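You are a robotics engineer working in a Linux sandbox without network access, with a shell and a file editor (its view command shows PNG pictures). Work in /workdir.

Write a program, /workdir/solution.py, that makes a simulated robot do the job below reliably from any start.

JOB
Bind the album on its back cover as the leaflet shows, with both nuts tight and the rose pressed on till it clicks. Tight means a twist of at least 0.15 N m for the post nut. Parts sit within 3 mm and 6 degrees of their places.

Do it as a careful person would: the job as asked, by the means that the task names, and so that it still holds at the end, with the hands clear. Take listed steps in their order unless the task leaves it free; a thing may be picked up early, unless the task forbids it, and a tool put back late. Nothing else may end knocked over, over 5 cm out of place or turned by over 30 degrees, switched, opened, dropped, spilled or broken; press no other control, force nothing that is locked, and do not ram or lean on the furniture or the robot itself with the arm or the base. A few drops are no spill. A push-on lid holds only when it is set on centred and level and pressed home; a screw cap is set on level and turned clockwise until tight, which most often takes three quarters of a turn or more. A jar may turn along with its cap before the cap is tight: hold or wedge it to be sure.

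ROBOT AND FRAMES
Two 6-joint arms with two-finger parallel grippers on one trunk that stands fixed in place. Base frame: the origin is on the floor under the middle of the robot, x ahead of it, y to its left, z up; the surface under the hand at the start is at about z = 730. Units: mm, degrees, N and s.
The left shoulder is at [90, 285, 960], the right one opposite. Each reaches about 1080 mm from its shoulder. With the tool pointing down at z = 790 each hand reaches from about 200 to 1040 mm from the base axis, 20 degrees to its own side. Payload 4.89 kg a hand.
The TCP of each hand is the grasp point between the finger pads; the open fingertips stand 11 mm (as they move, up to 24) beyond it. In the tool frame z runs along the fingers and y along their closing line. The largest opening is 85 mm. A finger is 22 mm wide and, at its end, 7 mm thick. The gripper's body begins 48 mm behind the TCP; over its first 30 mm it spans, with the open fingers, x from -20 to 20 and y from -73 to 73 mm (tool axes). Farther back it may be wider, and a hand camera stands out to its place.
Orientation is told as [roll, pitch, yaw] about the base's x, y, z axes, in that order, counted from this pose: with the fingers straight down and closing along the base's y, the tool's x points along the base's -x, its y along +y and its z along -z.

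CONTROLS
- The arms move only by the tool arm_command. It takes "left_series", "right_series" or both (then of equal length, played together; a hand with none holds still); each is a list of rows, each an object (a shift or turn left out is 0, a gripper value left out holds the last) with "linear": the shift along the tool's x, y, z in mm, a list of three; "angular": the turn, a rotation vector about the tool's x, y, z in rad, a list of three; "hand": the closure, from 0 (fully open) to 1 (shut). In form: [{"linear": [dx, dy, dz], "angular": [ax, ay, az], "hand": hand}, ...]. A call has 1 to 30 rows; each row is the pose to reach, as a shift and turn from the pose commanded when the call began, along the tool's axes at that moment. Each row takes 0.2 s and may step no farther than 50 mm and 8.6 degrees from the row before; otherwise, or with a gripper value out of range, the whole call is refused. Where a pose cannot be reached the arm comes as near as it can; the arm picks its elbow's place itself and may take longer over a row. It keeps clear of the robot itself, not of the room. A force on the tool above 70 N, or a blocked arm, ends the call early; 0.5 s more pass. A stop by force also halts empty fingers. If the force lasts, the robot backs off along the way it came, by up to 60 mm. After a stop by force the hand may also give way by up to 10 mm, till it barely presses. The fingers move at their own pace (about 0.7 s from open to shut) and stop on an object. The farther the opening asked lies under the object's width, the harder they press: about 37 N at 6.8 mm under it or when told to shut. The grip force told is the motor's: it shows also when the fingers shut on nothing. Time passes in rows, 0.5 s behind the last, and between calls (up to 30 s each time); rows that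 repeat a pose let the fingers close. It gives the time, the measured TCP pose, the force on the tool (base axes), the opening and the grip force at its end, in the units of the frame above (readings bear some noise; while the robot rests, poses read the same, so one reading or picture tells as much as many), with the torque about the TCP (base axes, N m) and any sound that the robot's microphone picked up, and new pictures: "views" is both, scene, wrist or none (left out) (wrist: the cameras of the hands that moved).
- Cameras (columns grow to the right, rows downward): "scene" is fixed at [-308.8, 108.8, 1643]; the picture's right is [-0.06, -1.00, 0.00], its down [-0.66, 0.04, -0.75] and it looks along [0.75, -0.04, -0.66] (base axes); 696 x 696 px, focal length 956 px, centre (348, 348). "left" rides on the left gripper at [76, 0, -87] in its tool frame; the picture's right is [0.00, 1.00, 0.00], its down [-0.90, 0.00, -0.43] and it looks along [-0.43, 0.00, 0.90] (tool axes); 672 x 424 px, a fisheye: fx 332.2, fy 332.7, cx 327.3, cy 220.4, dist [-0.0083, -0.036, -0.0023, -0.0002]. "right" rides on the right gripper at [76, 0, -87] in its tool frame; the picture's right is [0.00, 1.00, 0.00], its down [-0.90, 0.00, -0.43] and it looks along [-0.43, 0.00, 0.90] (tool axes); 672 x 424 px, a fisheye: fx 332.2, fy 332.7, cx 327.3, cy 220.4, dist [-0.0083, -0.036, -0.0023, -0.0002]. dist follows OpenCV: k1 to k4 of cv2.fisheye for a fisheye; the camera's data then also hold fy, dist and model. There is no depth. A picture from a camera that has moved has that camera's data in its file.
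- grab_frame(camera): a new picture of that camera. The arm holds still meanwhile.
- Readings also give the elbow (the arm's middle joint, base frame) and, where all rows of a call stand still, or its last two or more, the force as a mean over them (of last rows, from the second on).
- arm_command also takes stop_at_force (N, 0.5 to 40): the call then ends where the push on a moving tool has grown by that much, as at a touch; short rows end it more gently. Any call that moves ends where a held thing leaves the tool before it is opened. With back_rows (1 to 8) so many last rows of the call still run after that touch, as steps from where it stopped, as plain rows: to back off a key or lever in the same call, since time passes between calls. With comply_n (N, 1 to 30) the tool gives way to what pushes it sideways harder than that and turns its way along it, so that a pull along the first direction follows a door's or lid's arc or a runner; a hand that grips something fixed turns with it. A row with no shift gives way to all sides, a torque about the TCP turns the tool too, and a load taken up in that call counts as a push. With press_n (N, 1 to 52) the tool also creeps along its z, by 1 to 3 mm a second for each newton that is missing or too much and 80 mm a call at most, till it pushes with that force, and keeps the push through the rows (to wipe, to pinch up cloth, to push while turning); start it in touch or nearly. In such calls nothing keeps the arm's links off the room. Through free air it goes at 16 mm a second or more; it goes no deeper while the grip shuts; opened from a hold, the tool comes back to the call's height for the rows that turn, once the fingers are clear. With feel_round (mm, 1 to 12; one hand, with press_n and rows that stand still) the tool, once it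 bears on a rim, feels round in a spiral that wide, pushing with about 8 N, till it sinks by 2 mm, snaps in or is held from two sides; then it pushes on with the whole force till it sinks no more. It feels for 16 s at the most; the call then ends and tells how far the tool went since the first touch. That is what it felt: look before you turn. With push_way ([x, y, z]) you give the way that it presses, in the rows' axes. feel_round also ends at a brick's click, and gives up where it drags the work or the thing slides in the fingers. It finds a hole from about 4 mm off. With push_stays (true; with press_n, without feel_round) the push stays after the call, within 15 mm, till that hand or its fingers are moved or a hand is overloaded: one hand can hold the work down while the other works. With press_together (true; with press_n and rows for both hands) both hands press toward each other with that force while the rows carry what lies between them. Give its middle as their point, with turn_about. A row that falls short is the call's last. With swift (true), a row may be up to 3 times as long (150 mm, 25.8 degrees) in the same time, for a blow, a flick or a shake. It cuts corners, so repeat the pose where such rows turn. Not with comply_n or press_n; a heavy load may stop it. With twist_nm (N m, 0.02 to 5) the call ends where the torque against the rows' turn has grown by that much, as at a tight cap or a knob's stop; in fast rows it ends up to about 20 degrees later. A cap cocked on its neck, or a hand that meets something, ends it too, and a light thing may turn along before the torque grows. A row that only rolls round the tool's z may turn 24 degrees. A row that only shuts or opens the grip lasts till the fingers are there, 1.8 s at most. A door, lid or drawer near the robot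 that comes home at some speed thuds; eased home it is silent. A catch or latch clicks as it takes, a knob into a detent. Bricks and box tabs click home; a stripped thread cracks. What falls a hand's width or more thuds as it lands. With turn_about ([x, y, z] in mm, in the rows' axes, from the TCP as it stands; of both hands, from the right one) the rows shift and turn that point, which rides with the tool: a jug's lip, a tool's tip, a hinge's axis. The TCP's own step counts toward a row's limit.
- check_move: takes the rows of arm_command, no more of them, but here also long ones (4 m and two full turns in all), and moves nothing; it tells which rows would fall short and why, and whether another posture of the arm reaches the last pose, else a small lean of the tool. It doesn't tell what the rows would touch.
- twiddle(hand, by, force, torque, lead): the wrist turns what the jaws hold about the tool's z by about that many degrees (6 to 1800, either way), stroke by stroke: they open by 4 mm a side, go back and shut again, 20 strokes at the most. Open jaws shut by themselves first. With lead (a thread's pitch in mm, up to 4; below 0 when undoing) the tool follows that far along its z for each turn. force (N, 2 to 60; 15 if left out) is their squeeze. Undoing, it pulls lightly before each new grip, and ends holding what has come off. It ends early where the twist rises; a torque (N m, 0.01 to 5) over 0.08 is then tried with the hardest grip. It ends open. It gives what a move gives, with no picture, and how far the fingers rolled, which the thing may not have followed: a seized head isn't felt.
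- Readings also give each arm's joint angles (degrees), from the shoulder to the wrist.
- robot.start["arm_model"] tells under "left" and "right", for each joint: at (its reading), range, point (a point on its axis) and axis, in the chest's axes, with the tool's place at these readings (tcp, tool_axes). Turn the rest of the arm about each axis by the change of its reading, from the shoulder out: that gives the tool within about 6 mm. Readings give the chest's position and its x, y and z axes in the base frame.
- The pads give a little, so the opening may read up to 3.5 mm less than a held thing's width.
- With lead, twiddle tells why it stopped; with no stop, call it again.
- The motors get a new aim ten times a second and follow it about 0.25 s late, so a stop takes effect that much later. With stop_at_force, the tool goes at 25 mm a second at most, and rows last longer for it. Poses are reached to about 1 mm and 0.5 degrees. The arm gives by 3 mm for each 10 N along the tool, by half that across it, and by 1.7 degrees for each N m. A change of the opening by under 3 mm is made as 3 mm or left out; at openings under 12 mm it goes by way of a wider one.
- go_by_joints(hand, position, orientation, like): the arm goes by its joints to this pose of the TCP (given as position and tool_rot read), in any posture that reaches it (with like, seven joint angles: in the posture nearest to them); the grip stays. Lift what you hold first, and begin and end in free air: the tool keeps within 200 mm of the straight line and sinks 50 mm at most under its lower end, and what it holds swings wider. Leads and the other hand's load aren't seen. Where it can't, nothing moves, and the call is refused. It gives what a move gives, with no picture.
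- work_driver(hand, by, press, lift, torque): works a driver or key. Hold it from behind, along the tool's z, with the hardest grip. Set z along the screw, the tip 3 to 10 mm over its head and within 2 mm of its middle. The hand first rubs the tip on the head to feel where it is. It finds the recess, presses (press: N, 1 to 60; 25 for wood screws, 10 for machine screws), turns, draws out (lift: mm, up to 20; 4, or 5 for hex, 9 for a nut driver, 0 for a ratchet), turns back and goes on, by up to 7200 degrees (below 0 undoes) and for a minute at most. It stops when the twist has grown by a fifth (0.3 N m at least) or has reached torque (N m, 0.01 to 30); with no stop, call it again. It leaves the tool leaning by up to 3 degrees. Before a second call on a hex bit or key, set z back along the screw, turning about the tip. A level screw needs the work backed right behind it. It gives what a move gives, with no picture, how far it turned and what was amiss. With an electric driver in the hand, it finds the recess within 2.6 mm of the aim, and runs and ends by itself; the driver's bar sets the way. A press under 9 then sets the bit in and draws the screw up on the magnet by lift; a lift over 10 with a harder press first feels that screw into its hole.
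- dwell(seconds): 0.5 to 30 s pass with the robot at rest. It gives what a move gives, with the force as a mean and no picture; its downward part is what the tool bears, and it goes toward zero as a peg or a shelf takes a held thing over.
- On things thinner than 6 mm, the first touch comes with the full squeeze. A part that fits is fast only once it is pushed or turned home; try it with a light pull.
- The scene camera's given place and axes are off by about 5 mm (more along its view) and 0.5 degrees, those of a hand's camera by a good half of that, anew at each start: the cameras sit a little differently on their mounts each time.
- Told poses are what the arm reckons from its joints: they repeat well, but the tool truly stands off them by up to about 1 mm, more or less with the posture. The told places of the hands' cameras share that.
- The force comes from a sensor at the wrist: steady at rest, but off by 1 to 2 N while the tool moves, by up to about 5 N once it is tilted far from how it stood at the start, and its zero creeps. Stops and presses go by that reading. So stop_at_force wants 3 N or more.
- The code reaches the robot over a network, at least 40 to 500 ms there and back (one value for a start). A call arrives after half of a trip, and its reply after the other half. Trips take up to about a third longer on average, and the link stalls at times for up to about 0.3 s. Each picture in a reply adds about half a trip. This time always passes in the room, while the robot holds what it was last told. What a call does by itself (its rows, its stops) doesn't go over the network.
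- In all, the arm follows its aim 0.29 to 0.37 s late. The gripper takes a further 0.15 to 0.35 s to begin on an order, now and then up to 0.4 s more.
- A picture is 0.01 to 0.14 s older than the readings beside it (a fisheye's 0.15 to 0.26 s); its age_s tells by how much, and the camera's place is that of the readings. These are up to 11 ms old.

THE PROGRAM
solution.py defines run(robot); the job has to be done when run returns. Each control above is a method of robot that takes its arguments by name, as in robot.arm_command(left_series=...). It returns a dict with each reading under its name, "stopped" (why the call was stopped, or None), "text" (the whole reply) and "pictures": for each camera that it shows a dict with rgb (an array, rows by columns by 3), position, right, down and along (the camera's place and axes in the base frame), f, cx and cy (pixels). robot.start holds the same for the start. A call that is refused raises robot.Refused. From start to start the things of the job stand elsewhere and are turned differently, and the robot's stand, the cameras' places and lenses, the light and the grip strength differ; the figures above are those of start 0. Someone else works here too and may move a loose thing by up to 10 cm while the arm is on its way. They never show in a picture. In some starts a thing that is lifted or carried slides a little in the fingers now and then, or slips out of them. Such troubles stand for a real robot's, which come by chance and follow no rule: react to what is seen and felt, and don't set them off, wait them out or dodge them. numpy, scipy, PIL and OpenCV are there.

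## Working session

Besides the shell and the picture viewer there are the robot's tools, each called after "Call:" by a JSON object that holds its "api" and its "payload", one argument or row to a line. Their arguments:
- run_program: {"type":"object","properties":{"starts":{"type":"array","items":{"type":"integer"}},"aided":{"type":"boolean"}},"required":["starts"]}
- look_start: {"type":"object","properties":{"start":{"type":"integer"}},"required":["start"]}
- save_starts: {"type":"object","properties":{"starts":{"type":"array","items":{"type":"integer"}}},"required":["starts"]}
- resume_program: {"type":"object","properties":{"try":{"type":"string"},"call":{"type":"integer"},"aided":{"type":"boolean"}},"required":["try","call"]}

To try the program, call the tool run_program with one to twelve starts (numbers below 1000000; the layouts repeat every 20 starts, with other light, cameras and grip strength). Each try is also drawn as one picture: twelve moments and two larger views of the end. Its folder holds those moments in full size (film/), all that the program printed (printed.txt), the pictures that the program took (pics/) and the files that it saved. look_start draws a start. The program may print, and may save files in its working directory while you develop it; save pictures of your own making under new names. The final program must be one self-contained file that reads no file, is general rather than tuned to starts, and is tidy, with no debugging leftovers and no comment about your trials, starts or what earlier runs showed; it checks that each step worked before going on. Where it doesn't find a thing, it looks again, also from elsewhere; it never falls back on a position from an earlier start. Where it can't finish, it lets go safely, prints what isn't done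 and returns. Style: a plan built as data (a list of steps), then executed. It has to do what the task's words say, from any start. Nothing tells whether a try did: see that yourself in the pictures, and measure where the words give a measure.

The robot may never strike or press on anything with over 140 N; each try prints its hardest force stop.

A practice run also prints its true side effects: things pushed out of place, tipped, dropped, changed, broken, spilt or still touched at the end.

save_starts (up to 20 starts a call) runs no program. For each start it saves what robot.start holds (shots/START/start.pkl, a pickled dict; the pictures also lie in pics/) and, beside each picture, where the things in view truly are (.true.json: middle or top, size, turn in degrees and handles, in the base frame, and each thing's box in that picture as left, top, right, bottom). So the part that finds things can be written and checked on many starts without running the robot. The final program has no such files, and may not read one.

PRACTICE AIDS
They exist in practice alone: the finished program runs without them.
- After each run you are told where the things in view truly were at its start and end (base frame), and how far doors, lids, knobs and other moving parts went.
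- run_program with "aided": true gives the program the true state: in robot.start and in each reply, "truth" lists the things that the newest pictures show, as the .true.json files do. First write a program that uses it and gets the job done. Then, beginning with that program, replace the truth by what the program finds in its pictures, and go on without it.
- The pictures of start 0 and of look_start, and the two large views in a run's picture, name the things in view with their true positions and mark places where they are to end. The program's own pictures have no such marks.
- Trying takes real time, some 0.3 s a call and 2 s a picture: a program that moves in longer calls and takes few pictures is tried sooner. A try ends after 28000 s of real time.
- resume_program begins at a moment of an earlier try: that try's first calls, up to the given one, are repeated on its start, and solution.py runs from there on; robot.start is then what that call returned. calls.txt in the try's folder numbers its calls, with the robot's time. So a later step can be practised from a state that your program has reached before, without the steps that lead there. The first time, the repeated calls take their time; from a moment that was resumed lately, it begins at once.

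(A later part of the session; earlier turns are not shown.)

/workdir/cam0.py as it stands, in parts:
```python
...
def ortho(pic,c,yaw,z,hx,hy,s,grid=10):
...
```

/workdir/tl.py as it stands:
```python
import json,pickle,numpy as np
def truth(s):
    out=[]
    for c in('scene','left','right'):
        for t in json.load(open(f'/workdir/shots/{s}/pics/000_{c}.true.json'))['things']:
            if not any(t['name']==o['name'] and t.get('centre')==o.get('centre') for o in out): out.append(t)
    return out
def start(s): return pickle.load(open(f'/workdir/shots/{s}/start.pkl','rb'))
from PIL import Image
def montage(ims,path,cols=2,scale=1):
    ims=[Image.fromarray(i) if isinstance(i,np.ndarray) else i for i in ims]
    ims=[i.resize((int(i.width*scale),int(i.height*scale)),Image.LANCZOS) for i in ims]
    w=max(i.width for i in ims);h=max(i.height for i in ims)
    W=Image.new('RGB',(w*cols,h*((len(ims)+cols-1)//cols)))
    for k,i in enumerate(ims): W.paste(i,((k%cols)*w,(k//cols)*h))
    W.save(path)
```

```bash
cd /workdir; python3 -c "
import pickle,numpy as np,glob
o=pickle.load(open(sorted(glob.glob('runs/*/o.pkl'))[-1],'rb'))
for t,c,p,r,j,f,cl in o: print(t,*c.round(1),'|',*(np.array(p)-[764,14,860]-c).round(1),'|',*r,'|',*[j[i] for i in (0,1,3,4,5,6)])
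"
```

```text
0 0.0 0.0 0.0 | 0.0 -0.6 -0.4 | 0.2 -0.1 0.0 | 22.2 53.1 53.9 107.2 89.8 22.2
wait 0.0 0.0 0.0 | 0.0 -0.6 -0.4 | 0.2 -0.1 0.0 | 22.2 53.1 53.9 107.2 89.8 22.2
wait 0.0 0.0 0.0 | 0.0 -0.6 -0.4 | 0.2 -0.1 0.0 | 22.2 53.1 53.9 107.2 89.8 22.2
wait 0.0 0.0 0.0 | 0.0 -0.6 -0.4 | 0.2 -0.1 0.0 | 22.2 53.1 53.9 107.2 89.8 22.2
s0 0.3 0.0 0.0 | -0.3 -0.6 -0.4 | 0.2 -0.1 0.0 | 22.2 53.1 53.9 107.2 89.8 22.2
s0 0.6 0.0 0.0 | -0.6 -0.6 -0.4 | 0.2 -0.1 0.0 | 22.2 53.1 53.9 107.2 89.8 22.2
s0 0.9 0.0 0.0 | 0.2 -0.6 -0.5 | 0.2 -0.1 0.0 | 22.2 53.2 53.6 107.0 89.8 22.2
s0 1.2 0.0 0.0 | -0.1 -0.6 -0.4 | 0.2 -0.1 0.0 | 22.2 53.2 53.6 107.0 89.8 22.2
s0 1.5 0.0 0.0 | -0.4 -0.6 -0.4 | 0.2 -0.1 0.0 | 22.2 53.2 53.6 107.0 89.8 22.2
s0 1.8 0.0 0.0 | 0.2 -0.7 -0.6 | 0.2 -0.1 0.0 | 22.2 53.4 53.3 106.9 89.8 22.2
s0 2.1 0.0 0.0 | -0.1 -0.6 -0.6 | 0.2 -0.1 0.0 | 22.2 53.3 53.3 106.9 89.8 22.2
s0 2.4 0.0 0.0 | -0.4 -0.6 -0.6 | 0.2 -0.1 0.0 | 22.2 53.4 53.3 106.9 89.8 22.2
s0 2.1 0.0 0.0 | -0.1 -0.6 -0.6 | 0.2 -0.1 0.0 | 22.2 53.4 53.3 106.9 89.8 22.2
s0 1.8 0.0 0.0 | 0.2 -0.6 -0.6 | 0.2 -0.1 0.0 | 22.2 53.4 53.3 106.9 89.8 22.2
s0 1.5 0.0 0.0 | 0.5 -0.6 -0.6 | 0.2 -0.1 0.0 | 22.2 53.3 53.3 106.9 89.8 22.2
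s0 1.2 0.0 0.0 | -0.3 -0.5 -0.5 | 0.2 -0.1 0.0 | 22.2 53.2 53.6 107.0 89.8 22.2
s0 0.9 0.0 0.0 | -0.0 -0.6 -0.6 | 0.2 -0.1 0.0 | 22.2 53.2 53.6 107.0 89.8 22.2
s0 0.6 0.0 0.0 | 0.3 -0.6 -0.5 | 0.2 -0.1 0.0 | 22.2 53.2 53.6 107.0 89.8 22.2
s0 0.3 0.0 0.0 | -0.3 -0.5 -0.6 | 0.3 -0.1 0.0 | 22.2 53.1 53.8 107.1 89.8 22.2
s0 0.0 0.0 0.0 | 0.0 -0.5 -0.6 | 0.2 -0.1 0.0 | 22.2 53.1 53.8 107.1 89.8 22.2
s1 0.0 0.3 0.0 | 0.0 -0.8 -0.6 | 0.2 -0.1 0.0 | 22.2 53.1 53.8 107.1 89.8 22.2
s1 0.0 0.6 0.0 | -0.1 -0.0 -0.6 | 0.2 -0.1 0.0 | 22.3 53.2 53.7 107.0 89.8 22.3
s1 0.0 0.9 0.0 | 0.0 -0.3 -0.5 | 0.2 -0.1 0.0 | 22.3 53.2 53.7 107.1 89.8 22.3
s1 0.0 1.2 0.0 | 0.0 -0.6 -0.5 | 0.2 -0.1 0.0 | 22.3 53.2 53.7 107.1 89.8 22.3
s1 0.0 1.5 0.0 | 0.0 0.0 -0.8 | 0.2 -0.1 0.0 | 22.4 53.3 53.5 107.0 89.8 22.4
s1 0.0 1.8 0.0 | 0.0 -0.3 -0.7 | 0.2 -0.1 0.0 | 22.4 53.3 53.5 107.0 89.8 22.4
s1 0.0 2.1 0.0 | 0.0 -0.6 -0.7 | 0.2 -0.1 0.0 | 22.4 53.3 53.5 107.0 89.8 22.4
s1 0.0 2.4 0.0 | 0.4 0.1 -0.5 | 0.2 -0.1 0.0 | 22.4 53.4 53.3 106.9 89.8 22.4
s1 0.0 2.1 0.0 | 0.1 -0.5 -0.5 | 0.3 -0.1 0.0 | 22.4 53.3 53.5 107.0 89.8 22.4
s1 0.0 1.8 0.0 | 0.1 -0.3 -0.6 | 0.2 -0.1 0.0 | 22.4 53.3 53.5 107.0 89.8 22.4
s1 0.0 1.5 0.0 | 0.1 0.0 -0.5 | 0.2 -0.1 0.0 | 22.4 53.3 53.5 107.0 89.8 22.4
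s1 0.0 1.2 0.0 | 0.1 0.3 -0.5 | 0.2 -0.1 0.0 | 22.4 53.3 53.5 107.0 89.8 22.4
s1 0.0 0.9 0.0 | 0.2 -0.5 -0.5 | 0.3 -0.1 0.0 | 22.3 53.2 53.7 107.1 89.8 22.3
s1 0.0 0.6 0.0 | 0.1 -0.2 -0.5 | 0.2 -0.1 0.0 | 22.3 53.2 53.7 107.1 89.8 22.3
s1 0.0 0.3 0.0 | 0.1 0.1 -0.5 | 0.2 -0.1 0.0 | 22.3 53.2 53.7 107.0 89.8 22.3
s1 0.0 0.0 0.0 | 0.0 -0.7 -0.3 | 0.3 -0.1 0.0 | 22.2 53.1 53.8 107.1 89.8 22.2
s2 0.0 0.0 0.3 | 0.0 -0.7 -0.7 | 0.2 -0.1 0.0 | 22.2 53.1 53.8 107.1 89.8 22.2
s2 0.0 0.0 0.6 | 0.0 -0.5 -0.1 | 0.2 -0.1 0.0 | 22.2 53.0 53.8 107.0 89.8 22.2
s2 0.0 0.0 0.9 | 0.0 -0.4 -0.5 | 0.2 -0.1 0.0 | 22.2 53.0 53.8 107.0 89.8 22.2
s2 0.0 0.0 1.2 | 0.0 -0.4 -0.8 | 0.2 -0.1 0.0 | 22.2 53.0 53.8 107.0 89.8 22.2
s2 0.0 0.0 1.5 | 0.1 -0.3 0.1 | 0.2 -0.1 0.0 | 22.2 53.0 53.7 106.9 89.8 22.2
s2 0.0 0.0 1.8 | 0.1 -0.3 -0.3 | 0.2 -0.1 0.0 | 22.2 53.0 53.7 106.9 89.8 22.2
s2 0.0 0.0 2.1 | 0.1 -0.3 -0.6 | 0.2 -0.1 0.0 | 22.2 53.0 53.7 106.9 89.8 22.2
s2 0.0 0.0 2.4 | 0.1 -0.3 -0.9 | 0.2 -0.1 0.0 | 22.2 53.0 53.7 106.9 89.8 22.2
s2 0.0 0.0 2.1 | 0.1 -0.3 -0.6 | 0.2 -0.1 0.0 | 22.2 53.0 53.7 106.9 89.8 22.2
s2 0.0 0.0 1.8 | 0.1 -0.3 -0.3 | 0.2 -0.1 0.0 | 22.2 53.0 53.7 106.9 89.8 22.2
s2 0.0 0.0 1.5 | 0.1 -0.3 0.0 | 0.2 -0.1 0.0 | 22.2 53.0 53.7 106.9 89.8 22.2
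s2 0.0 0.0 1.2 | -0.2 -0.5 -0.8 | 0.2 -0.1 0.0 | 22.2 53.0 53.8 107.0 89.8 22.2
s2 0.0 0.0 0.9 | -0.2 -0.5 -0.5 | 0.2 -0.1 0.0 | 22.2 53.0 53.8 107.0 89.8 22.2
s2 0.0 0.0 0.6 | -0.2 -0.5 -0.2 | 0.2 -0.1 0.0 | 22.2 53.0 53.8 107.0 89.8 22.2
s2 0.0 0.0 0.3 | -0.2 -0.5 0.1 | 0.2 -0.1 0.0 | 22.2 53.0 53.8 107.0 89.8 22.2
s2 0.0 0.0 0.0 | -0.1 -0.6 -0.5 | 0.2 -0.1 0.0 | 22.2 53.1 53.8 107.1 89.8 22.2
down1 0.0 0.0 -1.0 | 0.1 -0.3 -0.2 | 0.2 -0.1 0.0 | 22.2 53.1 53.9 107.2 89.8 22.3
down1 0.0 0.0 -2.0 | 0.1 -0.4 -0.3 | 0.2 -0.1 0.0 | 22.2 53.2 53.9 107.3 89.8 22.3
down1 0.0 0.0 -3.0 | -0.1 -0.1 -0.5 | 0.2 -0.1 0.0 | 22.2 53.2 54.0 107.4 89.8 22.3
down1 0.0 0.0 -4.0 | 0.1 -0.4 -0.6 | 0.2 -0.1 0.0 | 22.2 53.3 54.1 107.5 89.8 22.3
down1 0.0 0.0 -5.0 | 0.1 -0.4 -0.4 | 0.2 -0.1 0.0 | 22.3 53.3 54.1 107.7 89.8 22.3
down1 0.0 0.0 -6.0 | -0.1 -0.5 -0.5 | 0.2 -0.1 0.0 | 22.3 53.4 54.2 107.8 89.8 22.3
down1 0.0 0.0 -7.0 | -0.1 -0.3 -0.7 | 0.2 -0.1 0.0 | 22.3 53.4 54.2 107.9 89.8 22.3
down1 0.0 0.0 -8.0 | 0.1 -0.4 -0.5 | 0.2 -0.1 0.0 | 22.3 53.5 54.3 108.0 89.8 22.3
down1 0.0 0.0 -9.0 | -0.1 -0.3 -0.4 | 0.2 -0.1 0.0 | 22.3 53.5 54.3 108.1 89.8 22.3
down1 0.0 0.0 -10.0 | 0.1 -0.5 -0.8 | 0.2 -0.1 0.0 | 22.3 53.6 54.4 108.2 89.8 22.3
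from[10, 0, 0] 0.0 0.0 0.0 | -0.1 0.0 -0.2 | 0.3 -0.2 0.0 | 22.3 53.1 53.8 107.1 89.8 22.3
from[-10, 0, 0] 0.0 0.0 0.0 | -0.6 0.2 -0.1 | 0.3 -0.1 0.0 | 22.3 53.0 53.9 107.1 89.8 22.3
from[0, 10, 0] 0.0 0.0 0.0 | -0.1 0.2 -0.2 | 0.3 -0.1 0.0 | 22.3 53.1 53.8 107.1 89.8 22.3
from[0, -10, 0] 0.0 0.0 0.0 | -0.2 -0.3 -0.2 | 0.2 -0.1 0.0 | 22.3 53.0 53.9 107.2 89.8 22.3
from[0, 0, 10] 0.0 0.0 0.0 | -0.2 0.1 0.0 | 0.3 -0.1 0.0 | 22.3 53.1 53.8 107.1 89.8 22.3
from[0, 0, -10] 0.0 0.0 0.0 | -0.2 0.0 -0.2 | 0.3 -0.2 0.0 | 22.3 53.1 53.9 107.2 89.8 22.3
from[10, 10, 10] 0.0 0.0 0.0 | 0.2 0.0 0.4 | 0.3 -0.2 0.0 | 22.3 53.1 53.8 107.1 89.8 22.3
from[-10, -10, -10] 0.0 0.0 0.0 | -0.1 -0.3 0.1 | 0.2 -0.1 0.0 | 22.3 53.0 53.8 107.1 89.8 22.3
from[10, 10, 10] 0.0 0.0 0.0 | -0.3 -0.1 -0.5 | 0.2 -0.1 0.0 | 22.3 53.1 53.8 107.1 89.8 22.3
from[-10, -10, -10] 0.0 0.0 0.0 | -0.4 0.0 -1.3 | 0.2 -0.1 0.0 | 22.3 53.1 53.9 107.2 89.8 22.3
from[0, 0, 10] 0.0 0.0 0.0 | 0.3 0.1 -0.7 | 0.2 -0.1 0.0 | 22.3 53.2 53.7 107.1 89.8 22.3
from[0, 0, 10] 0.0 0.0 0.0 | 0.1 0.1 0.1 | 0.2 -0.1 0.0 | 22.3 53.1 53.7 107.0 89.8 22.3
down5 0.0 0.0 -5.0 | 0.2 -0.2 -0.2 | 0.2 -0.1 0.0 | 22.3 53.4 54.0 107.6 89.8 22.3
down5 0.0 0.0 -10.0 | 0.1 -0.2 -0.5 | 0.2 -0.1 0.0 | 22.3 53.6 54.3 108.1 89.8 22.3
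down5 0.0 0.0 -15.0 | 0.0 -0.2 -0.4 | 0.2 -0.1 0.0 | 22.3 53.9 54.6 108.7 89.8 22.3
down5 0.0 0.0 -20.0 | 0.1 -0.1 -0.4 | 0.2 -0.1 0.0 | 22.3 54.2 54.8 109.2 89.8 22.3
```

```bash
cd /workdir; cat > src/a_head.py <<'E'
"""Binds the post-bound album: stacks the sheets and spacers on the back cover's
posts, screws both nuts tight and presses the rose onto the front cover.

Units are mm, degrees and N. A pose is a 4 x 4 matrix in the base frame. A part's
own frame lies in the middle of its top face, with x away from the album's spine.
"""
from collections import namedtuple
from dataclasses import dataclass

import cv2
import numpy as np
from numpy.linalg import inv, norm
from scipy import fft, ndimage
from scipy.spatial.transform import Rotation


class Trouble(Exception):
    """A step did not go as it should."""


# ---------------------------------------------------------------- geometry

UP = np.array([0.0, 0.0, 1.0])


def frame(at=(0, 0, 0), turn=(0, 0, 0)):
    """The pose with this origin and this rotation vector."""
    pose = np.eye(4)
    pose[:3, :3] = cv2.Rodrigues(np.radians(np.array(turn, float)))[0]
    pose[:3, 3] = at
    return pose


def level(at, yaw):
    return frame(at, (0, 0, yaw))


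def apply(pose, points):
    return np.asarray(points, float) @ pose[:3, :3].T + pose[:3, 3]


def raised(pose, height):
    return frame(height * UP) @ pose


def unit(vectors):
    return vectors / norm(vectors, axis=-1, keepdims=True)


def yaw_of(pose):
    return np.degrees(np.arctan2(pose[1, 0] - pose[0, 1], pose[0, 0] + pose[1, 1]))


def tilt_of(pose):
    return np.degrees(np.arccos(np.clip(pose[2, 2], -1, 1)))


def turn_of(pose):
    return Rotation.from_matrix(pose[:3, :3]).as_rotvec(degrees=True)


def apart(a, b):
    """Horizontal distance between two poses."""
    return norm(a[:2, 3] - b[:2, 3])


FINGERS_DOWN = frame(turn=(0, 180, 0))

E
cat > src/d_arm.py <<'E'

# ---------------------------------------------------------------- the arms

OPENING = 85.0      # of the fully open gripper
TIP = 24.0          # how far the nearly shut fingertips stand beyond the TCP
NEAREST = 330.0     # from an arm's base axis, where the hand stays well clear of the robot
ROWS = 22           # a call's rows; together they turn less than half a turn


class Arm:
    """One arm: its reach, its moves and its hand camera."""

    def __init__(self, robot, side):
        self.robot, self.side, self.reply = robot, side, robot.start
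        model = robot.start["arm_model"][side]
        point, axis = np.array(model["point"]), np.array(model["axis"])
        self.base = point[0] + robot.start["chest position"]
        self.offset = (point[5] - point[0]) @ axis[1]
        self.span = sum(norm(np.cross(point[b] - point[a], axis[1])) for a, b in ((1, 3), (3, 4)))
        self.knuckle = abs((point[6] - point[5]) @ axis[5])
        self.neck = abs((model["tcp"] - point[5]) @ axis[6])
        self.mount = inv(self.pose) @ told_pose(robot.start["pictures"][side])
        self.album = None   # the back cover's pose as this arm measures it

    def reading(self, name):
        return np.array(self.reply[f"{self.side}_{name}"], float)

    @property
    def pose(self):
        turn = Rotation.from_euler("xyz", self.reading("tool_rot"), degrees=True)
        return frame(self.reading("position"), turn.as_rotvec(degrees=True)) @ FINGERS_DOWN

    def wrist(self, position, along):
        """How far the arm is stretched, and the tool's pose with the last joint at zero."""
        centre = position - self.neck * along - self.base
        heading = np.arctan2(centre[1], centre[0])
        heading -= np.arcsin(np.clip(self.offset / norm(centre[:2]), -1, 1))
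        across = np.array([-np.sin(heading), np.cos(heading), 0])
        outward = unit(np.cross(along, across))
        pose = frame(position)
        pose[:3, :3] = np.column_stack([-outward, np.cross(outward, along), along])
        return norm(centre - self.offset * across - self.knuckle * outward), pose

    def posture(self, pose):
        """The reach to spare and the last joint's angle with the tool at this pose."""
        stretch, untwisted = self.wrist(pose[:3, 3], pose[:3, 2])
        return self.span - stretch, yaw_of(inv(untwisted) @ pose)

    def reaches(self, pose, spare=10):
        reach, twist = self.posture(pose)
        return reach > spare and abs(twist) < 174 - spare / 2

    def radius(self, pose):
        return norm(pose[:2, 3] - self.base[:2])

    def within_reach(self, pose):
        """The pose, shifted toward or away from the arm's base until it is easy to reach."""
        outward = np.append(unit(pose[:2, 3] - self.base[:2]), 0)
        pose = frame(outward * max(0, NEAREST - self.radius(pose))) @ pose
        while self.posture(pose)[0] < 20:
            pose = frame(-5 * outward) @ pose
        return pose

    def way(self, start, goal, pace):
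        """Poses from start to goal that skirt the arm's base and keep the wrist in range."""
        twists = self.posture(start)[1], self.posture(goal)[1]
        nearest = min(NEAREST, self.radius(start), self.radius(goal))

        def between(share):
            mix = (1 - share) * start + share * goal
            out = mix[:2, 3] - self.base[:2]
            mix[:2, 3] += unit(out) * max(0, nearest - norm(out))
            twist = (1 - share) * twists[0] + share * twists[1]
            return self.wrist(mix[:3, 3], unit(mix[:3, 2]))[1] @ frame(turn=(0, 0, twist))

        count = 1
        while True:
            poses = [between(k / count) for k in range(count + 1)]
            steps = [inv(a) @ b for a, b in zip(poses, poses[1:])]
            excess = max(max(norm(s[:3, 3]) / pace, norm(turn_of(s)) / 7.5) for s in steps)
            if excess <= 1:
                return poses[1:]
            count = int(count * excess) + 1

    def series(self, poses, **extra):
        steps = [inv(self.pose) @ pose for pose in poses]
        rows = [{"linear": s[:3, 3].tolist(), "angular": np.radians(turn_of(s)).tolist(), **extra}
                for s in steps]
        return {f"{self.side}_series": rows}

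    def route(self, goals, pace):
        legs = zip((self.pose,) + goals, goals)
        return [pose for start, goal in legs for pose in self.way(start, goal, pace)]

    def can_go(self, *goals):
        """Whether the robot itself finds the way through these poses free."""
        poses = self.route(goals, 45)
        poses = poses[::-(1 + len(poses) // 30)][::-1]
        return "fall short" not in self.robot.check_move(**self.series(poses))["text"]

    def move(self, *goals, pace=45, width=None, **options):
        """Moves through the poses, by pace mm a row; tells why it was stopped, if it was."""
        poses = self.route(goals, pace)
        extra = {} if width is None else {"hand": 1 - width / OPENING}
        for first in range(0, len(poses), ROWS):
            series = self.series(poses[first:first + ROWS], **extra)
            self.reply = self.robot.arm_command(**series, **options)
            if self.reply["stopped"]:
                break
        return self.reply["stopped"]

    def go(self, *goals, **options):
        """A move that has to arrive."""
        stopped = self.move(*goals, **options)
        if stopped or norm(self.pose[:3, 3] - goals[-1][:3, 3]) > 5:
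            raise Trouble(stopped or f"the {self.side} hand fell short")

    def stay(self, rows=1, width=None, **options):
        extra = {} if width is None else {"hand": 1 - width / OPENING}
        series = {f"{self.side}_series": [{"linear": [0, 0, 0], **extra}] * rows}
        self.reply = self.robot.arm_command(**series, **options)

    def look(self):
        picture = self.robot.grab_frame(camera=self.side)["pictures"][self.side]
        return View(picture, self.pose, self.mount, self.reading("width"))

E
cat > dev/e4.py <<'E'
import pickle
LOG=[]
def told_pose(p):
    T=frame(p['position']);T[:3,:3]=Rotation.from_matrix(np.column_stack([p['right'],p['down'],p['along']])).as_matrix();return T
def View(picture,tool,mount,width): return dict(pic=picture,tool=tool,mount=mount,width=width)
def run(robot):
    T=list(robot.start['truth']); A={s:Arm(robot,s) for s in('left','right')}
    def park(a): a.go(raised(a.pose,max(0,900-a.pose[2,3])),level([460,a.base[1]*1.1,1000],0)@FINGERS_DOWN)
    park(A['left']);a=A['right'];park(a)
    r=robot.grab_frame(camera='scene');LOG.append(dict(tag='scene',pic=r['pictures']['scene']))
    for t in r['truth']:
        if not any(t['name']==o['name'] and t.get('centre')==o.get('centre') for o in T) and ('back' in t['name']): T.append(t)
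    if not [t for t in T if 'back' in t['name']]:
        a.go(level([450,-530,950],0)@FINGERS_DOWN);T+=[t for t in robot.grab_frame(camera='right')['truth'] if 'back' in t['name']]
    b=[t for t in T if 'back' in t['name']][0];B=level([*b['centre'][:2],739],b['yaw'])
    for x in(290,100,-100,-290):
        a.go(a.within_reach(B@level([x,20,230],90)@FINGERS_DOWN));LOG.append(dict(tag='survey',side=a.side,**a.look()))
    seen={}
    for t in sorted(T,key=lambda t:-t.get('tilt',0)):
        n=t['name']
        if not any(k in n for k in('pink','yellow album','spacer','nut','rose')): continue
        if 'spacer' in n and seen.get(n) and not t['tilt']: continue
        seen[n]=1
        P=level([*t['centre'][:2],739],t['yaw']);C=[]
        for arm in A.values():
            if not arm.reaches(B@frame((0,0,90))@FINGERS_DOWN): continue
            for k,phi in enumerate((0,90,-90,180,45,-45,135,-135) if 'spacer' not in n else (90,-90)):
                for pitch in(0,10,-10,20,-20,30,40):
                    G=P@level((0,0,0),phi)@FINGERS_DOWN@frame(turn=(0,pitch,0))@frame((0,0,-TIP))
                    H=G@frame((0,0,-75))
                    if arm.reaches(G) and arm.reaches(H): C.append((abs(pitch)+k+(arm is not a)*3,len(C),arm,G,H,phi,pitch))
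        for c,_,arm,G,H,phi,pitch in sorted(C):
            if arm is not a: park(a);a=arm
            if a.can_go(H,G):
                a.go(H,width=85);LOG.append(dict(tag='hover',t=t,side=a.side,**a.look()))
                a.go(G@frame((0,0,-25)),width=42);LOG.append(dict(tag='low',t=t,side=a.side,**a.look()));a.go(H)
                if pitch: print(n,t['centre'],a.side,phi,pitch)
                break
        else: print('NONE',n,t['centre'])
    pickle.dump(dict(log=LOG,truth=T,start=robot.start),open('log.pkl','wb'))
E
cat src/a_head.py src/d_arm.py dev/e4.py > solution.py; python3 -c "
from solution import *; from tl import *
class R: start=start(0)
for s in('left','right'):
    a=Arm(R,s);print(a.base,a.offset,a.span,a.knuckle,a.neck,a.posture(a.pose),len(a.way(a.pose,level([700,0,800],100)@FINGERS_DOWN,45)))
print((FINGERS_DOWN@frame(turn=(0,30,0))@frame((76,0,-110)))[:3,3])
"
```

```text
[ 60.1 420.  960. ] -134.05327000000003 817.0521228623312 100.05008000000001 242.1218 (np.float64(330.83212417055194), np.float64(12.746647929267985)) 15
[  60.1 -420.   960. ] 133.98183999999998 816.9934590461064 100.02471999999997 242.06274 (np.float64(215.0169596340353), np.float64(24.355702771114398)) 14
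[-10.81793069   0.         133.26279442]
```

Call:
{"api": "run_program", "payload": {
  "starts": [20,22,23,24,25,39,32,35],
  "aided": true
}}

```text
start 20: the program ran to its end; ended at 78 s after 50 calls; force stops 0; side effects: none; picture: runs/005_start20/film.png
truly, at the start (base frame, mm): green album page middle [593.0, 335.0, 742.0], turned 79.0 degrees; spine spacer middle [665.0, 146.0, 740.0], turned 36.0 degrees; yellow album page middle [912.0, -226.0, 742.0], turned -49.0 degrees; spine spacer middle [878.0, 4.0, 740.0], turned -139.0 degrees; pink album page middle [1039.0, -155.0, 742.0], turned 137.0 degrees; spine spacer middle [594.0, 57.0, 740.0], turned -48.0 degrees; blue album page middle [523.0, 163.0, 742.0], turned -48.0 degrees; spine spacer middle [806.0, -156.0, 740.0], turned -39.0 degrees; front cover middle [662.0, -79.0, 742.0], turned -24.0 degrees; post nut middle [683.0, 247.0, 742.0], turned 51.0 degrees; post nut middle [404.0, 153.0, 742.0], turned -93.0 degrees; cover rose middle [795.0, -265.0, 745.0], turned 76.0 degrees; album project board middle [742.0, -7.0, 735.0], turned -45.0 degrees; back cover middle [764.0, 14.0, 767.0], turned -45.0 degrees
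truly, at the end (base frame, mm): green album page middle [593.0, 335.0, 742.0], turned 79.0 degrees; spine spacer middle [665.0, 146.0, 740.0], turned 36.0 degrees; yellow album page middle [912.0, -226.0, 742.0], turned -49.0 degrees; spine spacer middle [878.0, 4.0, 740.0], turned -139.0 degrees; pink album page middle [1039.0, -155.0, 742.0], turned 137.0 degrees; spine spacer middle [594.0, 57.0, 740.0], turned -48.0 degrees; blue album page middle [523.0, 163.0, 742.0], turned -48.0 degrees; spine spacer middle [806.0, -156.0, 740.0], turned -39.0 degrees; front cover middle [662.0, -79.0, 742.0], turned -24.0 degrees; post nut middle [683.0, 247.0, 742.0], turned 51.0 degrees; post nut middle [404.0, 153.0, 742.0], turned -93.0 degrees; cover rose middle [795.0, -265.0, 745.0], turned 76.0 degrees; album project board middle [742.0, -7.0, 735.0], turned -45.0 degrees; back cover middle [764.0, 14.0, 767.0], turned -45.0 degrees; folded yellow t-shirt middle [1138.0, -353.0, 761.0], turned -44.0 degrees; folded yellow t-shirt middle [1142.0, -343.0, 740.0], turned -46.0 degrees
pink album page [1039.0, -155.0, 742.0] right 90 30

start 22: the program ran to its end; ended at 61 s after 54 calls; force stops 0; side effects: none; picture: runs/005_start22/film.png
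truly, at the start (base frame, mm): green album page middle [587.0, 174.0, 742.0], turned 165.0 degrees; spine spacer middle [707.0, 117.0, 740.0], turned 141.0 degrees; yellow album page middle [877.0, -332.0, 742.0], turned -49.0 degrees; spine spacer middle [891.0, -134.0, 740.0], turned 174.0 degrees; pink album page middle [969.0, -240.0, 742.0], turned -43.0 degrees; spine spacer middle [425.0, -60.0, 740.0], turned -142.0 degrees; blue album page middle [447.0, 81.0, 742.0], turned -43.0 degrees; spine spacer middle [739.0, -268.0, 740.0], turned -164.0 degrees; front cover middle [636.0, -184.0, 742.0], turned -44.0 degrees; post nut middle [382.0, 18.0, 742.0], turned -63.0 degrees; post nut middle [496.0, -48.0, 742.0], turned -152.0 degrees; cover rose middle [771.0, -360.0, 745.0], turned 128.0 degrees; album project board middle [707.0, -113.0, 735.0], turned -45.0 degrees; back cover middle [728.0, -92.0, 767.0], turned -45.0 degrees
truly, at the end (base frame, mm): green album page middle [587.0, 174.0, 742.0], turned 165.0 degrees; spine spacer middle [707.0, 117.0, 740.0], turned 141.0 degrees; yellow album page middle [877.0, -332.0, 742.0], turned -49.0 degrees; spine spacer middle [891.0, -134.0, 740.0], turned 174.0 degrees; pink album page middle [969.0, -240.0, 742.0], turned -43.0 degrees; spine spacer middle [425.0, -60.0, 740.0], turned -142.0 degrees; blue album page middle [447.0, 81.0, 742.0], turned -43.0 degrees; spine spacer middle [739.0, -268.0, 740.0], turned -164.0 degrees; front cover middle [636.0, -184.0, 742.0], turned -44.0 degrees; post nut middle [382.0, 18.0, 742.0], turned -63.0 degrees; post nut middle [496.0, -48.0, 742.0], turned -152.0 degrees; cover rose middle [771.0, -360.0, 745.0], turned 128.0 degrees; album project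 board middle [707.0, -113.0, 735.0], turned -45.0 degrees; back cover middle [728.0, -92.0, 767.0], turned -45.0 degrees; folded yellow t-shirt middle [1103.0, -459.0, 761.0], turned -44.0 degrees; folded yellow t-shirt middle [1107.0, -450.0, 740.0], turned -46.0 degrees
truly, parts that move: door lever turns from 0 (shut) to 40 (open) degrees: -0 at the start, -0 to -0 on the way, -0 at the end
pink album page [969.0, -240.0, 742.0] right 0 -10

start 23: the program ran to its end; ended at 61 s after 53 calls; force stops 0; side effects: none; picture: runs/005_start23/film.png
truly, at the start (base frame, mm): green album page middle [615.0, 184.0, 742.0], turned -42.0 degrees; spine spacer middle [646.0, 262.0, 734.0], turned -135.0 degrees; yellow album page middle [912.0, -297.0, 742.0], turned -49.0 degrees; spine spacer middle [944.0, -51.0, 740.0], turned -68.0 degrees; pink album page middle [1035.0, -201.0, 742.0], turned 63.0 degrees; spine spacer middle [382.0, 44.0, 738.0], turned 40.0 degrees; blue album page middle [523.0, 92.0, 742.0], turned -48.0 degrees; spine spacer middle [806.0, -226.0, 740.0], turned -39.0 degrees; front cover middle [672.0, -148.0, 742.0], turned -44.0 degrees; post nut middle [449.0, 39.0, 742.0], turned -45.0 degrees; post nut middle [506.0, -50.0, 742.0], turned 84.0 degrees; cover rose middle [823.0, -368.0, 745.0], turned -12.0 degrees; album project board middle [742.0, -78.0, 735.0], turned -45.0 degrees; back cover middle [764.0, -57.0, 767.0], turned -45.0 degrees
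truly, at the end (base frame, mm): green album page middle [615.0, 184.0, 742.0], turned -42.0 degrees; spine spacer middle [646.0, 262.0, 734.0], turned -135.0 degrees; yellow album page middle [912.0, -297.0, 742.0], turned -49.0 degrees; spine spacer middle [944.0, -51.0, 740.0], turned -68.0 degrees; pink album page middle [1035.0, -201.0, 742.0], turned 63.0 degrees; spine spacer middle [382.0, 44.0, 738.0], turned 40.0 degrees; blue album page middle [523.0, 92.0, 742.0], turned -48.0 degrees; spine spacer middle [806.0, -226.0, 740.0], turned -39.0 degrees; front cover middle [672.0, -148.0, 742.0], turned -44.0 degrees; post nut middle [449.0, 39.0, 742.0], turned -45.0 degrees; post nut middle [506.0, -50.0, 742.0], turned 84.0 degrees; cover rose middle [823.0, -368.0, 745.0], turned -12.0 degrees; album project board middle [742.0, -78.0, 735.0], turned -45.0 degrees; folded yellow t-shirt middle [1138.0, -424.0, 761.0], turned -44.0 degrees; back cover middle [764.0, -57.0, 767.0], turned -45.0 degrees; folded yellow t-shirt middle [1142.0, -414.0, 740.0], turned -46.0 degrees
spine spacer [944.0, -51.0, 740.0] right 90 -10
pink album page [1035.0, -201.0, 742.0] right -45 -20

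start 24: the program ran to its end; ended at 75 s after 49 calls; force stops 0; side effects: none; picture: runs/005_start24/film.png
truly, at the start (base frame, mm): green album page middle [551.0, -242.0, 742.0], turned 33.0 degrees; spine spacer middle [500.0, -380.0, 740.0], turned -86.0 degrees; yellow album page middle [355.0, -844.0, 742.0], turned 10.0 degrees; spine spacer middle [530.0, -508.0, 740.0], turned 12.0 degrees; pink album page middle [518.0, -835.0, 742.0], turned -88.0 degrees; spine spacer middle [286.0, -354.0, 740.0], turned 172.0 degrees; blue album page middle [385.0, -255.0, 742.0], turned -93.0 degrees; spine spacer middle [319.0, -683.0, 740.0], turned -110.0 degrees; front cover middle [320.0, -530.0, 742.0], turned -89.0 degrees; post nut middle [295.0, -240.0, 742.0], turned -90.0 degrees; post nut middle [295.0, -188.0, 742.0], turned 137.0 degrees; cover rose middle [271.0, -751.0, 745.0], turned 75.0 degrees; back cover middle [450.0, -530.0, 767.0], turned -90.0 degrees; album project board middle [420.0, -530.0, 735.0], turned -90.0 degrees; album leaflet middle [757.0, -560.0, 863.0], turned -83.0 degrees
truly, at the end (base frame, mm): green album page middle [551.0, -242.0, 742.0], turned 33.0 degrees; spine spacer middle [500.0, -380.0, 740.0], turned -86.0 degrees; yellow album page middle [355.0, -844.0, 742.0], turned 10.0 degrees; spine spacer middle [530.0, -508.0, 740.0], turned 12.0 degrees; pink album page middle [518.0, -835.0, 742.0], turned -88.0 degrees; spine spacer middle [286.0, -354.0, 740.0], turned 172.0 degrees; blue album page middle [385.0, -255.0, 742.0], turned -93.0 degrees; spine spacer middle [319.0, -683.0, 740.0], turned -110.0 degrees; front cover middle [320.0, -530.0, 742.0], turned -89.0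 degrees; post nut middle [295.0, -240.0, 742.0], turned -90.0 degrees; post nut middle [295.0, -188.0, 742.0], turned 137.0 degrees; cover rose middle [271.0, -751.0, 745.0], turned 75.0 degrees; album project board middle [420.0, -530.0, 735.0], turned -90.0 degrees; back cover middle [450.0, -530.0, 767.0], turned -90.0 degrees; folded yellow t-shirt middle [455.0, -1055.0, 761.0], turned -89.0 degrees; folded yellow t-shirt middle [465.0, -1050.0, 740.0], turned -91.0 degrees

start 25: the program ran to its end; ended at 67 s after 56 calls; force stops 0; side effects: none; picture: runs/005_start25/film.png
truly, at the start (base frame, mm): green album page middle [544.0, -240.0, 742.0], turned 67.0 degrees; spine spacer middle [474.0, -362.0, 740.0], turned 78.0 degrees; yellow album page middle [385.0, -805.0, 742.0], turned -94.0 degrees; spine spacer middle [486.0, -635.0, 740.0], turned 78.0 degrees; pink album page middle [537.0, -831.0, 742.0], turned 50.0 degrees; spine spacer middle [253.0, -217.0, 738.0], turned -179.0 degrees; blue album page middle [385.0, -255.0, 742.0], turned -93.0 degrees; spine spacer middle [342.0, -645.0, 740.0], turned 104.0 degrees; front cover middle [320.0, -530.0, 742.0], turned -89.0 degrees; post nut middle [295.0, -240.0, 742.0], turned -90.0 degrees; post nut middle [295.0, -300.0, 742.0], turned -90.0 degrees; cover rose middle [497.0, -715.0, 745.0], turned -53.0 degrees; folded yellow t-shirt middle [455.0, -1055.0, 761.0], turned -89.0 degrees; folded yellow t-shirt middle [465.0, -1050.0, 740.0], turned -91.0 degrees
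truly, at the end (base frame, mm): green album page middle [544.0, -240.0, 742.0], turned 67.0 degrees; spine spacer middle [474.0, -362.0, 740.0], turned 78.0 degrees; yellow album page middle [385.0, -805.0, 742.0], turned -94.0 degrees; spine spacer middle [486.0, -635.0, 740.0], turned 78.0 degrees; pink album page middle [537.0, -831.0, 742.0], turned 50.0 degrees; spine spacer middle [253.0, -217.0, 738.0], turned -179.0 degrees; blue album page middle [385.0, -255.0, 742.0], turned -93.0 degrees; spine spacer middle [342.0, -645.0, 740.0], turned 104.0 degrees; front cover middle [320.0, -530.0, 742.0], turned -89.0 degrees; post nut middle [295.0, -240.0, 742.0], turned -90.0 degrees; post nut middle [295.0, -300.0, 742.0], turned -90.0 degrees; cover rose middle [497.0, -715.0, 745.0], turned -53.0 degrees; back cover middle [450.0, -530.0, 767.0], turned -90.0 degrees; album project board middle [420.0, -530.0, 735.0], turned -90.0 degrees; album leaflet middle [748.0, -529.0, 863.0], turned -85.0 degrees; folded yellow t-shirt middle [465.0, -1050.0, 740.0], turned -91.0 degrees
post nut [295.0, -300.0, 742.0] right 0 -10

start 39: the program ran to its end; ended at 52 s after 49 calls; force stops 0; side effects: none; picture: runs/005_start39/film.png
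truly, at the start (base frame, mm): green album page middle [619.0, 284.0, 742.0], turned 107.0 degrees; spine spacer middle [667.0, 142.0, 740.0], turned 163.0 degrees; yellow album page middle [912.0, -226.0, 742.0], turned -49.0 degrees; spine spacer middle [857.0, 92.0, 740.0], turned -52.0 degrees; pink album page middle [1044.0, -107.0, 742.0], turned -41.0 degrees; spine spacer middle [594.0, 57.0, 740.0], turned -48.0 degrees; blue album page middle [523.0, 163.0, 742.0], turned -48.0 degrees; spine spacer middle [832.0, -148.0, 740.0], turned 156.0 degrees; front cover middle [683.0, -93.0, 742.0], turned -56.0 degrees; post nut middle [430.0, 141.0, 742.0], turned 58.0 degrees; post nut middle [477.0, 69.0, 742.0], turned -96.0 degrees; cover rose middle [926.0, -23.0, 745.0], turned -57.0 degrees; album project board middle [742.0, -7.0, 735.0], turned -45.0 degrees; back cover middle [764.0, 14.0, 767.0], turned -45.0 degrees
truly, at the end (base frame, mm): green album page middle [619.0, 284.0, 742.0], turned 107.0 degrees; spine spacer middle [667.0, 142.0, 740.0], turned 163.0 degrees; yellow album page middle [912.0, -226.0, 742.0], turned -49.0 degrees; spine spacer middle [857.0, 92.0, 740.0], turned -52.0 degrees; pink album page middle [1044.0, -107.0, 742.0], turned -41.0 degrees; spine spacer middle [594.0, 57.0, 740.0], turned -48.0 degrees; blue album page middle [523.0, 163.0, 742.0], turned -48.0 degrees; spine spacer middle [832.0, -148.0, 740.0], turned 156.0 degrees; front cover middle [683.0, -93.0, 742.0], turned -56.0 degrees; post nut middle [430.0, 141.0, 742.0], turned 58.0 degrees; post nut middle [477.0, 69.0, 742.0], turned -96.0 degrees; cover rose middle [926.0, -23.0, 745.0], turned -57.0 degrees; back cover middle [764.0, 14.0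, 767.0], turned -45.0 degrees; album project board middle [742.0, -7.0, 735.0], turned -45.0 degrees; album leaflet middle [996.0, 272.0, 863.0], turned -42.0 degrees; folded yellow t-shirt middle [1142.0, -343.0, 740.0], turned -46.0 degrees
pink album page [1044.0, -107.0, 742.0] right -90 40
cover rose [926.0, -23.0, 745.0] right 90 -10

start 32: the program ran to its end; ended at 66 s after 49 calls; force stops 0; side effects: none; picture: runs/005_start32/film.png
truly, at the start (base frame, mm): green album page middle [577.0, 378.0, 742.0], turned 125.0 degrees; spine spacer middle [693.0, 226.0, 740.0], turned -41.0 degrees; yellow album page middle [904.0, -185.0, 742.0], turned 27.0 degrees; spine spacer middle [702.0, 173.0, 740.0], turned -36.0 degrees; pink album page middle [1026.0, -86.0, 742.0], turned -44.0 degrees; spine spacer middle [594.0, 127.0, 740.0], turned -48.0 degrees; blue album page middle [523.0, 233.0, 742.0], turned -48.0 degrees; spine spacer middle [771.0, -122.0, 740.0], turned 140.0 degrees; front cover middle [672.0, -7.0, 742.0], turned -44.0 degrees; post nut middle [396.0, 216.0, 742.0], turned -15.0 degrees; post nut middle [447.0, 160.0, 742.0], turned 21.0 degrees; cover rose middle [924.0, -37.0, 745.0], turned -139.0 degrees; album project board middle [742.0, 64.0, 735.0], turned -45.0 degrees; back cover middle [764.0, 85.0, 767.0], turned -45.0 degrees
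truly, at the end (base frame, mm): green album page middle [577.0, 378.0, 742.0], turned 125.0 degrees; spine spacer middle [693.0, 226.0, 740.0], turned -41.0 degrees; yellow album page middle [904.0, -185.0, 742.0], turned 27.0 degrees; spine spacer middle [702.0, 173.0, 740.0], turned -36.0 degrees; pink album page middle [1026.0, -86.0, 742.0], turned -44.0 degrees; spine spacer middle [594.0, 127.0, 740.0], turned -48.0 degrees; blue album page middle [523.0, 233.0, 742.0], turned -48.0 degrees; spine spacer middle [771.0, -122.0, 740.0], turned 140.0 degrees; front cover middle [672.0, -7.0, 742.0], turned -44.0 degrees; post nut middle [396.0, 216.0, 742.0], turned -15.0 degrees; post nut middle [447.0, 160.0, 742.0], turned 21.0 degrees; cover rose middle [924.0, -37.0, 745.0], turned -139.0 degrees; back cover middle [764.0, 85.0, 767.0], turned -45.0 degrees; album project board middle [742.0, 64.0, 735.0], turned -45.0 degrees; folded yellow t-shirt middle [1142.0, -273.0, 740.0], turned -46.0 degrees; folded yellow t-shirt middle [1138.0, -283.0, 761.0], turned -44.0 degrees
pink album page [1026.0, -86.0, 742.0] right -90 30
cover rose [924.0, -37.0, 745.0] right 0 10

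start 35: the program ran to its end; ended at 60 s after 47 calls; force stops 0; side effects: none; picture: runs/005_start35/film.png
truly, at the start (base frame, mm): green album page middle [571.0, 209.0, 742.0], turned -102.0 degrees; spine spacer middle [658.0, 49.0, 740.0], turned -41.0 degrees; yellow album page middle [877.0, -332.0, 742.0], turned -49.0 degrees; spine spacer middle [863.0, 43.0, 734.0], turned 12.0 degrees; pink album page middle [969.0, -240.0, 742.0], turned -43.0 degrees; spine spacer middle [559.0, -50.0, 740.0], turned -48.0 degrees; blue album page middle [488.0, 57.0, 742.0], turned -48.0 degrees; spine spacer middle [771.0, -262.0, 740.0], turned -39.0 degrees; front cover middle [665.0, -227.0, 742.0], turned 31.0 degrees; post nut middle [361.0, 16.0, 742.0], turned 10.0 degrees; post nut middle [474.0, -45.0, 742.0], turned -158.0 degrees; cover rose middle [772.0, -363.0, 745.0], turned -111.0 degrees; album project board middle [707.0, -113.0, 735.0], turned -45.0 degrees; back cover middle [728.0, -92.0, 767.0], turned -45.0 degrees
truly, at the end (base frame, mm): green album page middle [571.0, 209.0, 742.0], turned -102.0 degrees; spine spacer middle [618.0, 96.0, 740.0], turned -61.0 degrees; yellow album page middle [877.0, -332.0, 742.0], turned -49.0 degrees; spine spacer middle [863.0, 43.0, 734.0], turned 12.0 degrees; pink album page middle [969.0, -240.0, 742.0], turned -43.0 degrees; spine spacer middle [559.0, -50.0, 740.0], turned -48.0 degrees; blue album page middle [488.0, 57.0, 742.0], turned -48.0 degrees; spine spacer middle [771.0, -262.0, 740.0], turned -39.0 degrees; front cover middle [665.0, -227.0, 742.0], turned 31.0 degrees; post nut middle [361.0, 16.0, 742.0], turned 10.0 degrees; post nut middle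 [474.0, -45.0, 742.0], turned -158.0 degrees; cover rose middle [772.0, -363.0, 745.0], turned -111.0 degrees; album project board middle [707.0, -113.0, 735.0], turned -45.0 degrees; back cover middle [728.0, -92.0, 767.0], turned -45.0 degrees; folded yellow t-shirt middle [1103.0, -459.0, 761.0], turned -44.0 degrees; folded yellow t-shirt middle [1107.0, -450.0, 740.0], turned -46.0 degrees
truly, parts that move: door lever turns from 0 (shut) to 40 (open) degrees: -0 at the start, -0 to -0 on the way, -0 at the end
pink album page [969.0, -240.0, 742.0] right 0 -10
```

```bash
cd /workdir; python3 -c "
from tl import *; from cam0 import *
ims={k:[] for k in('pink','rose','nut','spacer')}
for s in (20,22,23,24,25,39,32,35):
    D=pickle.load(open(f'runs/005_start{s}/log.pkl','rb'));seen=set()
    for l in D['log']:
        if l['tag']!='low': continue
        t=l['t']
        for k in ims:
            if k in t['name'] and (k not in seen or k=='nut'):
                seen.add(k)
                z=dict(pink=747,rose=747,nut=748,spacer=745)[k]
                ims[k].append(ortho(l['pic'],t['centre'],t['yaw'],z,*((25,25,4) if k!='spacer' else (57,57,1.75)),grid=10 if k in('pink',) else 0))
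montage(sum(ims.values(),[]),'v/a.png',8)
"
```

```text
(no output)
```

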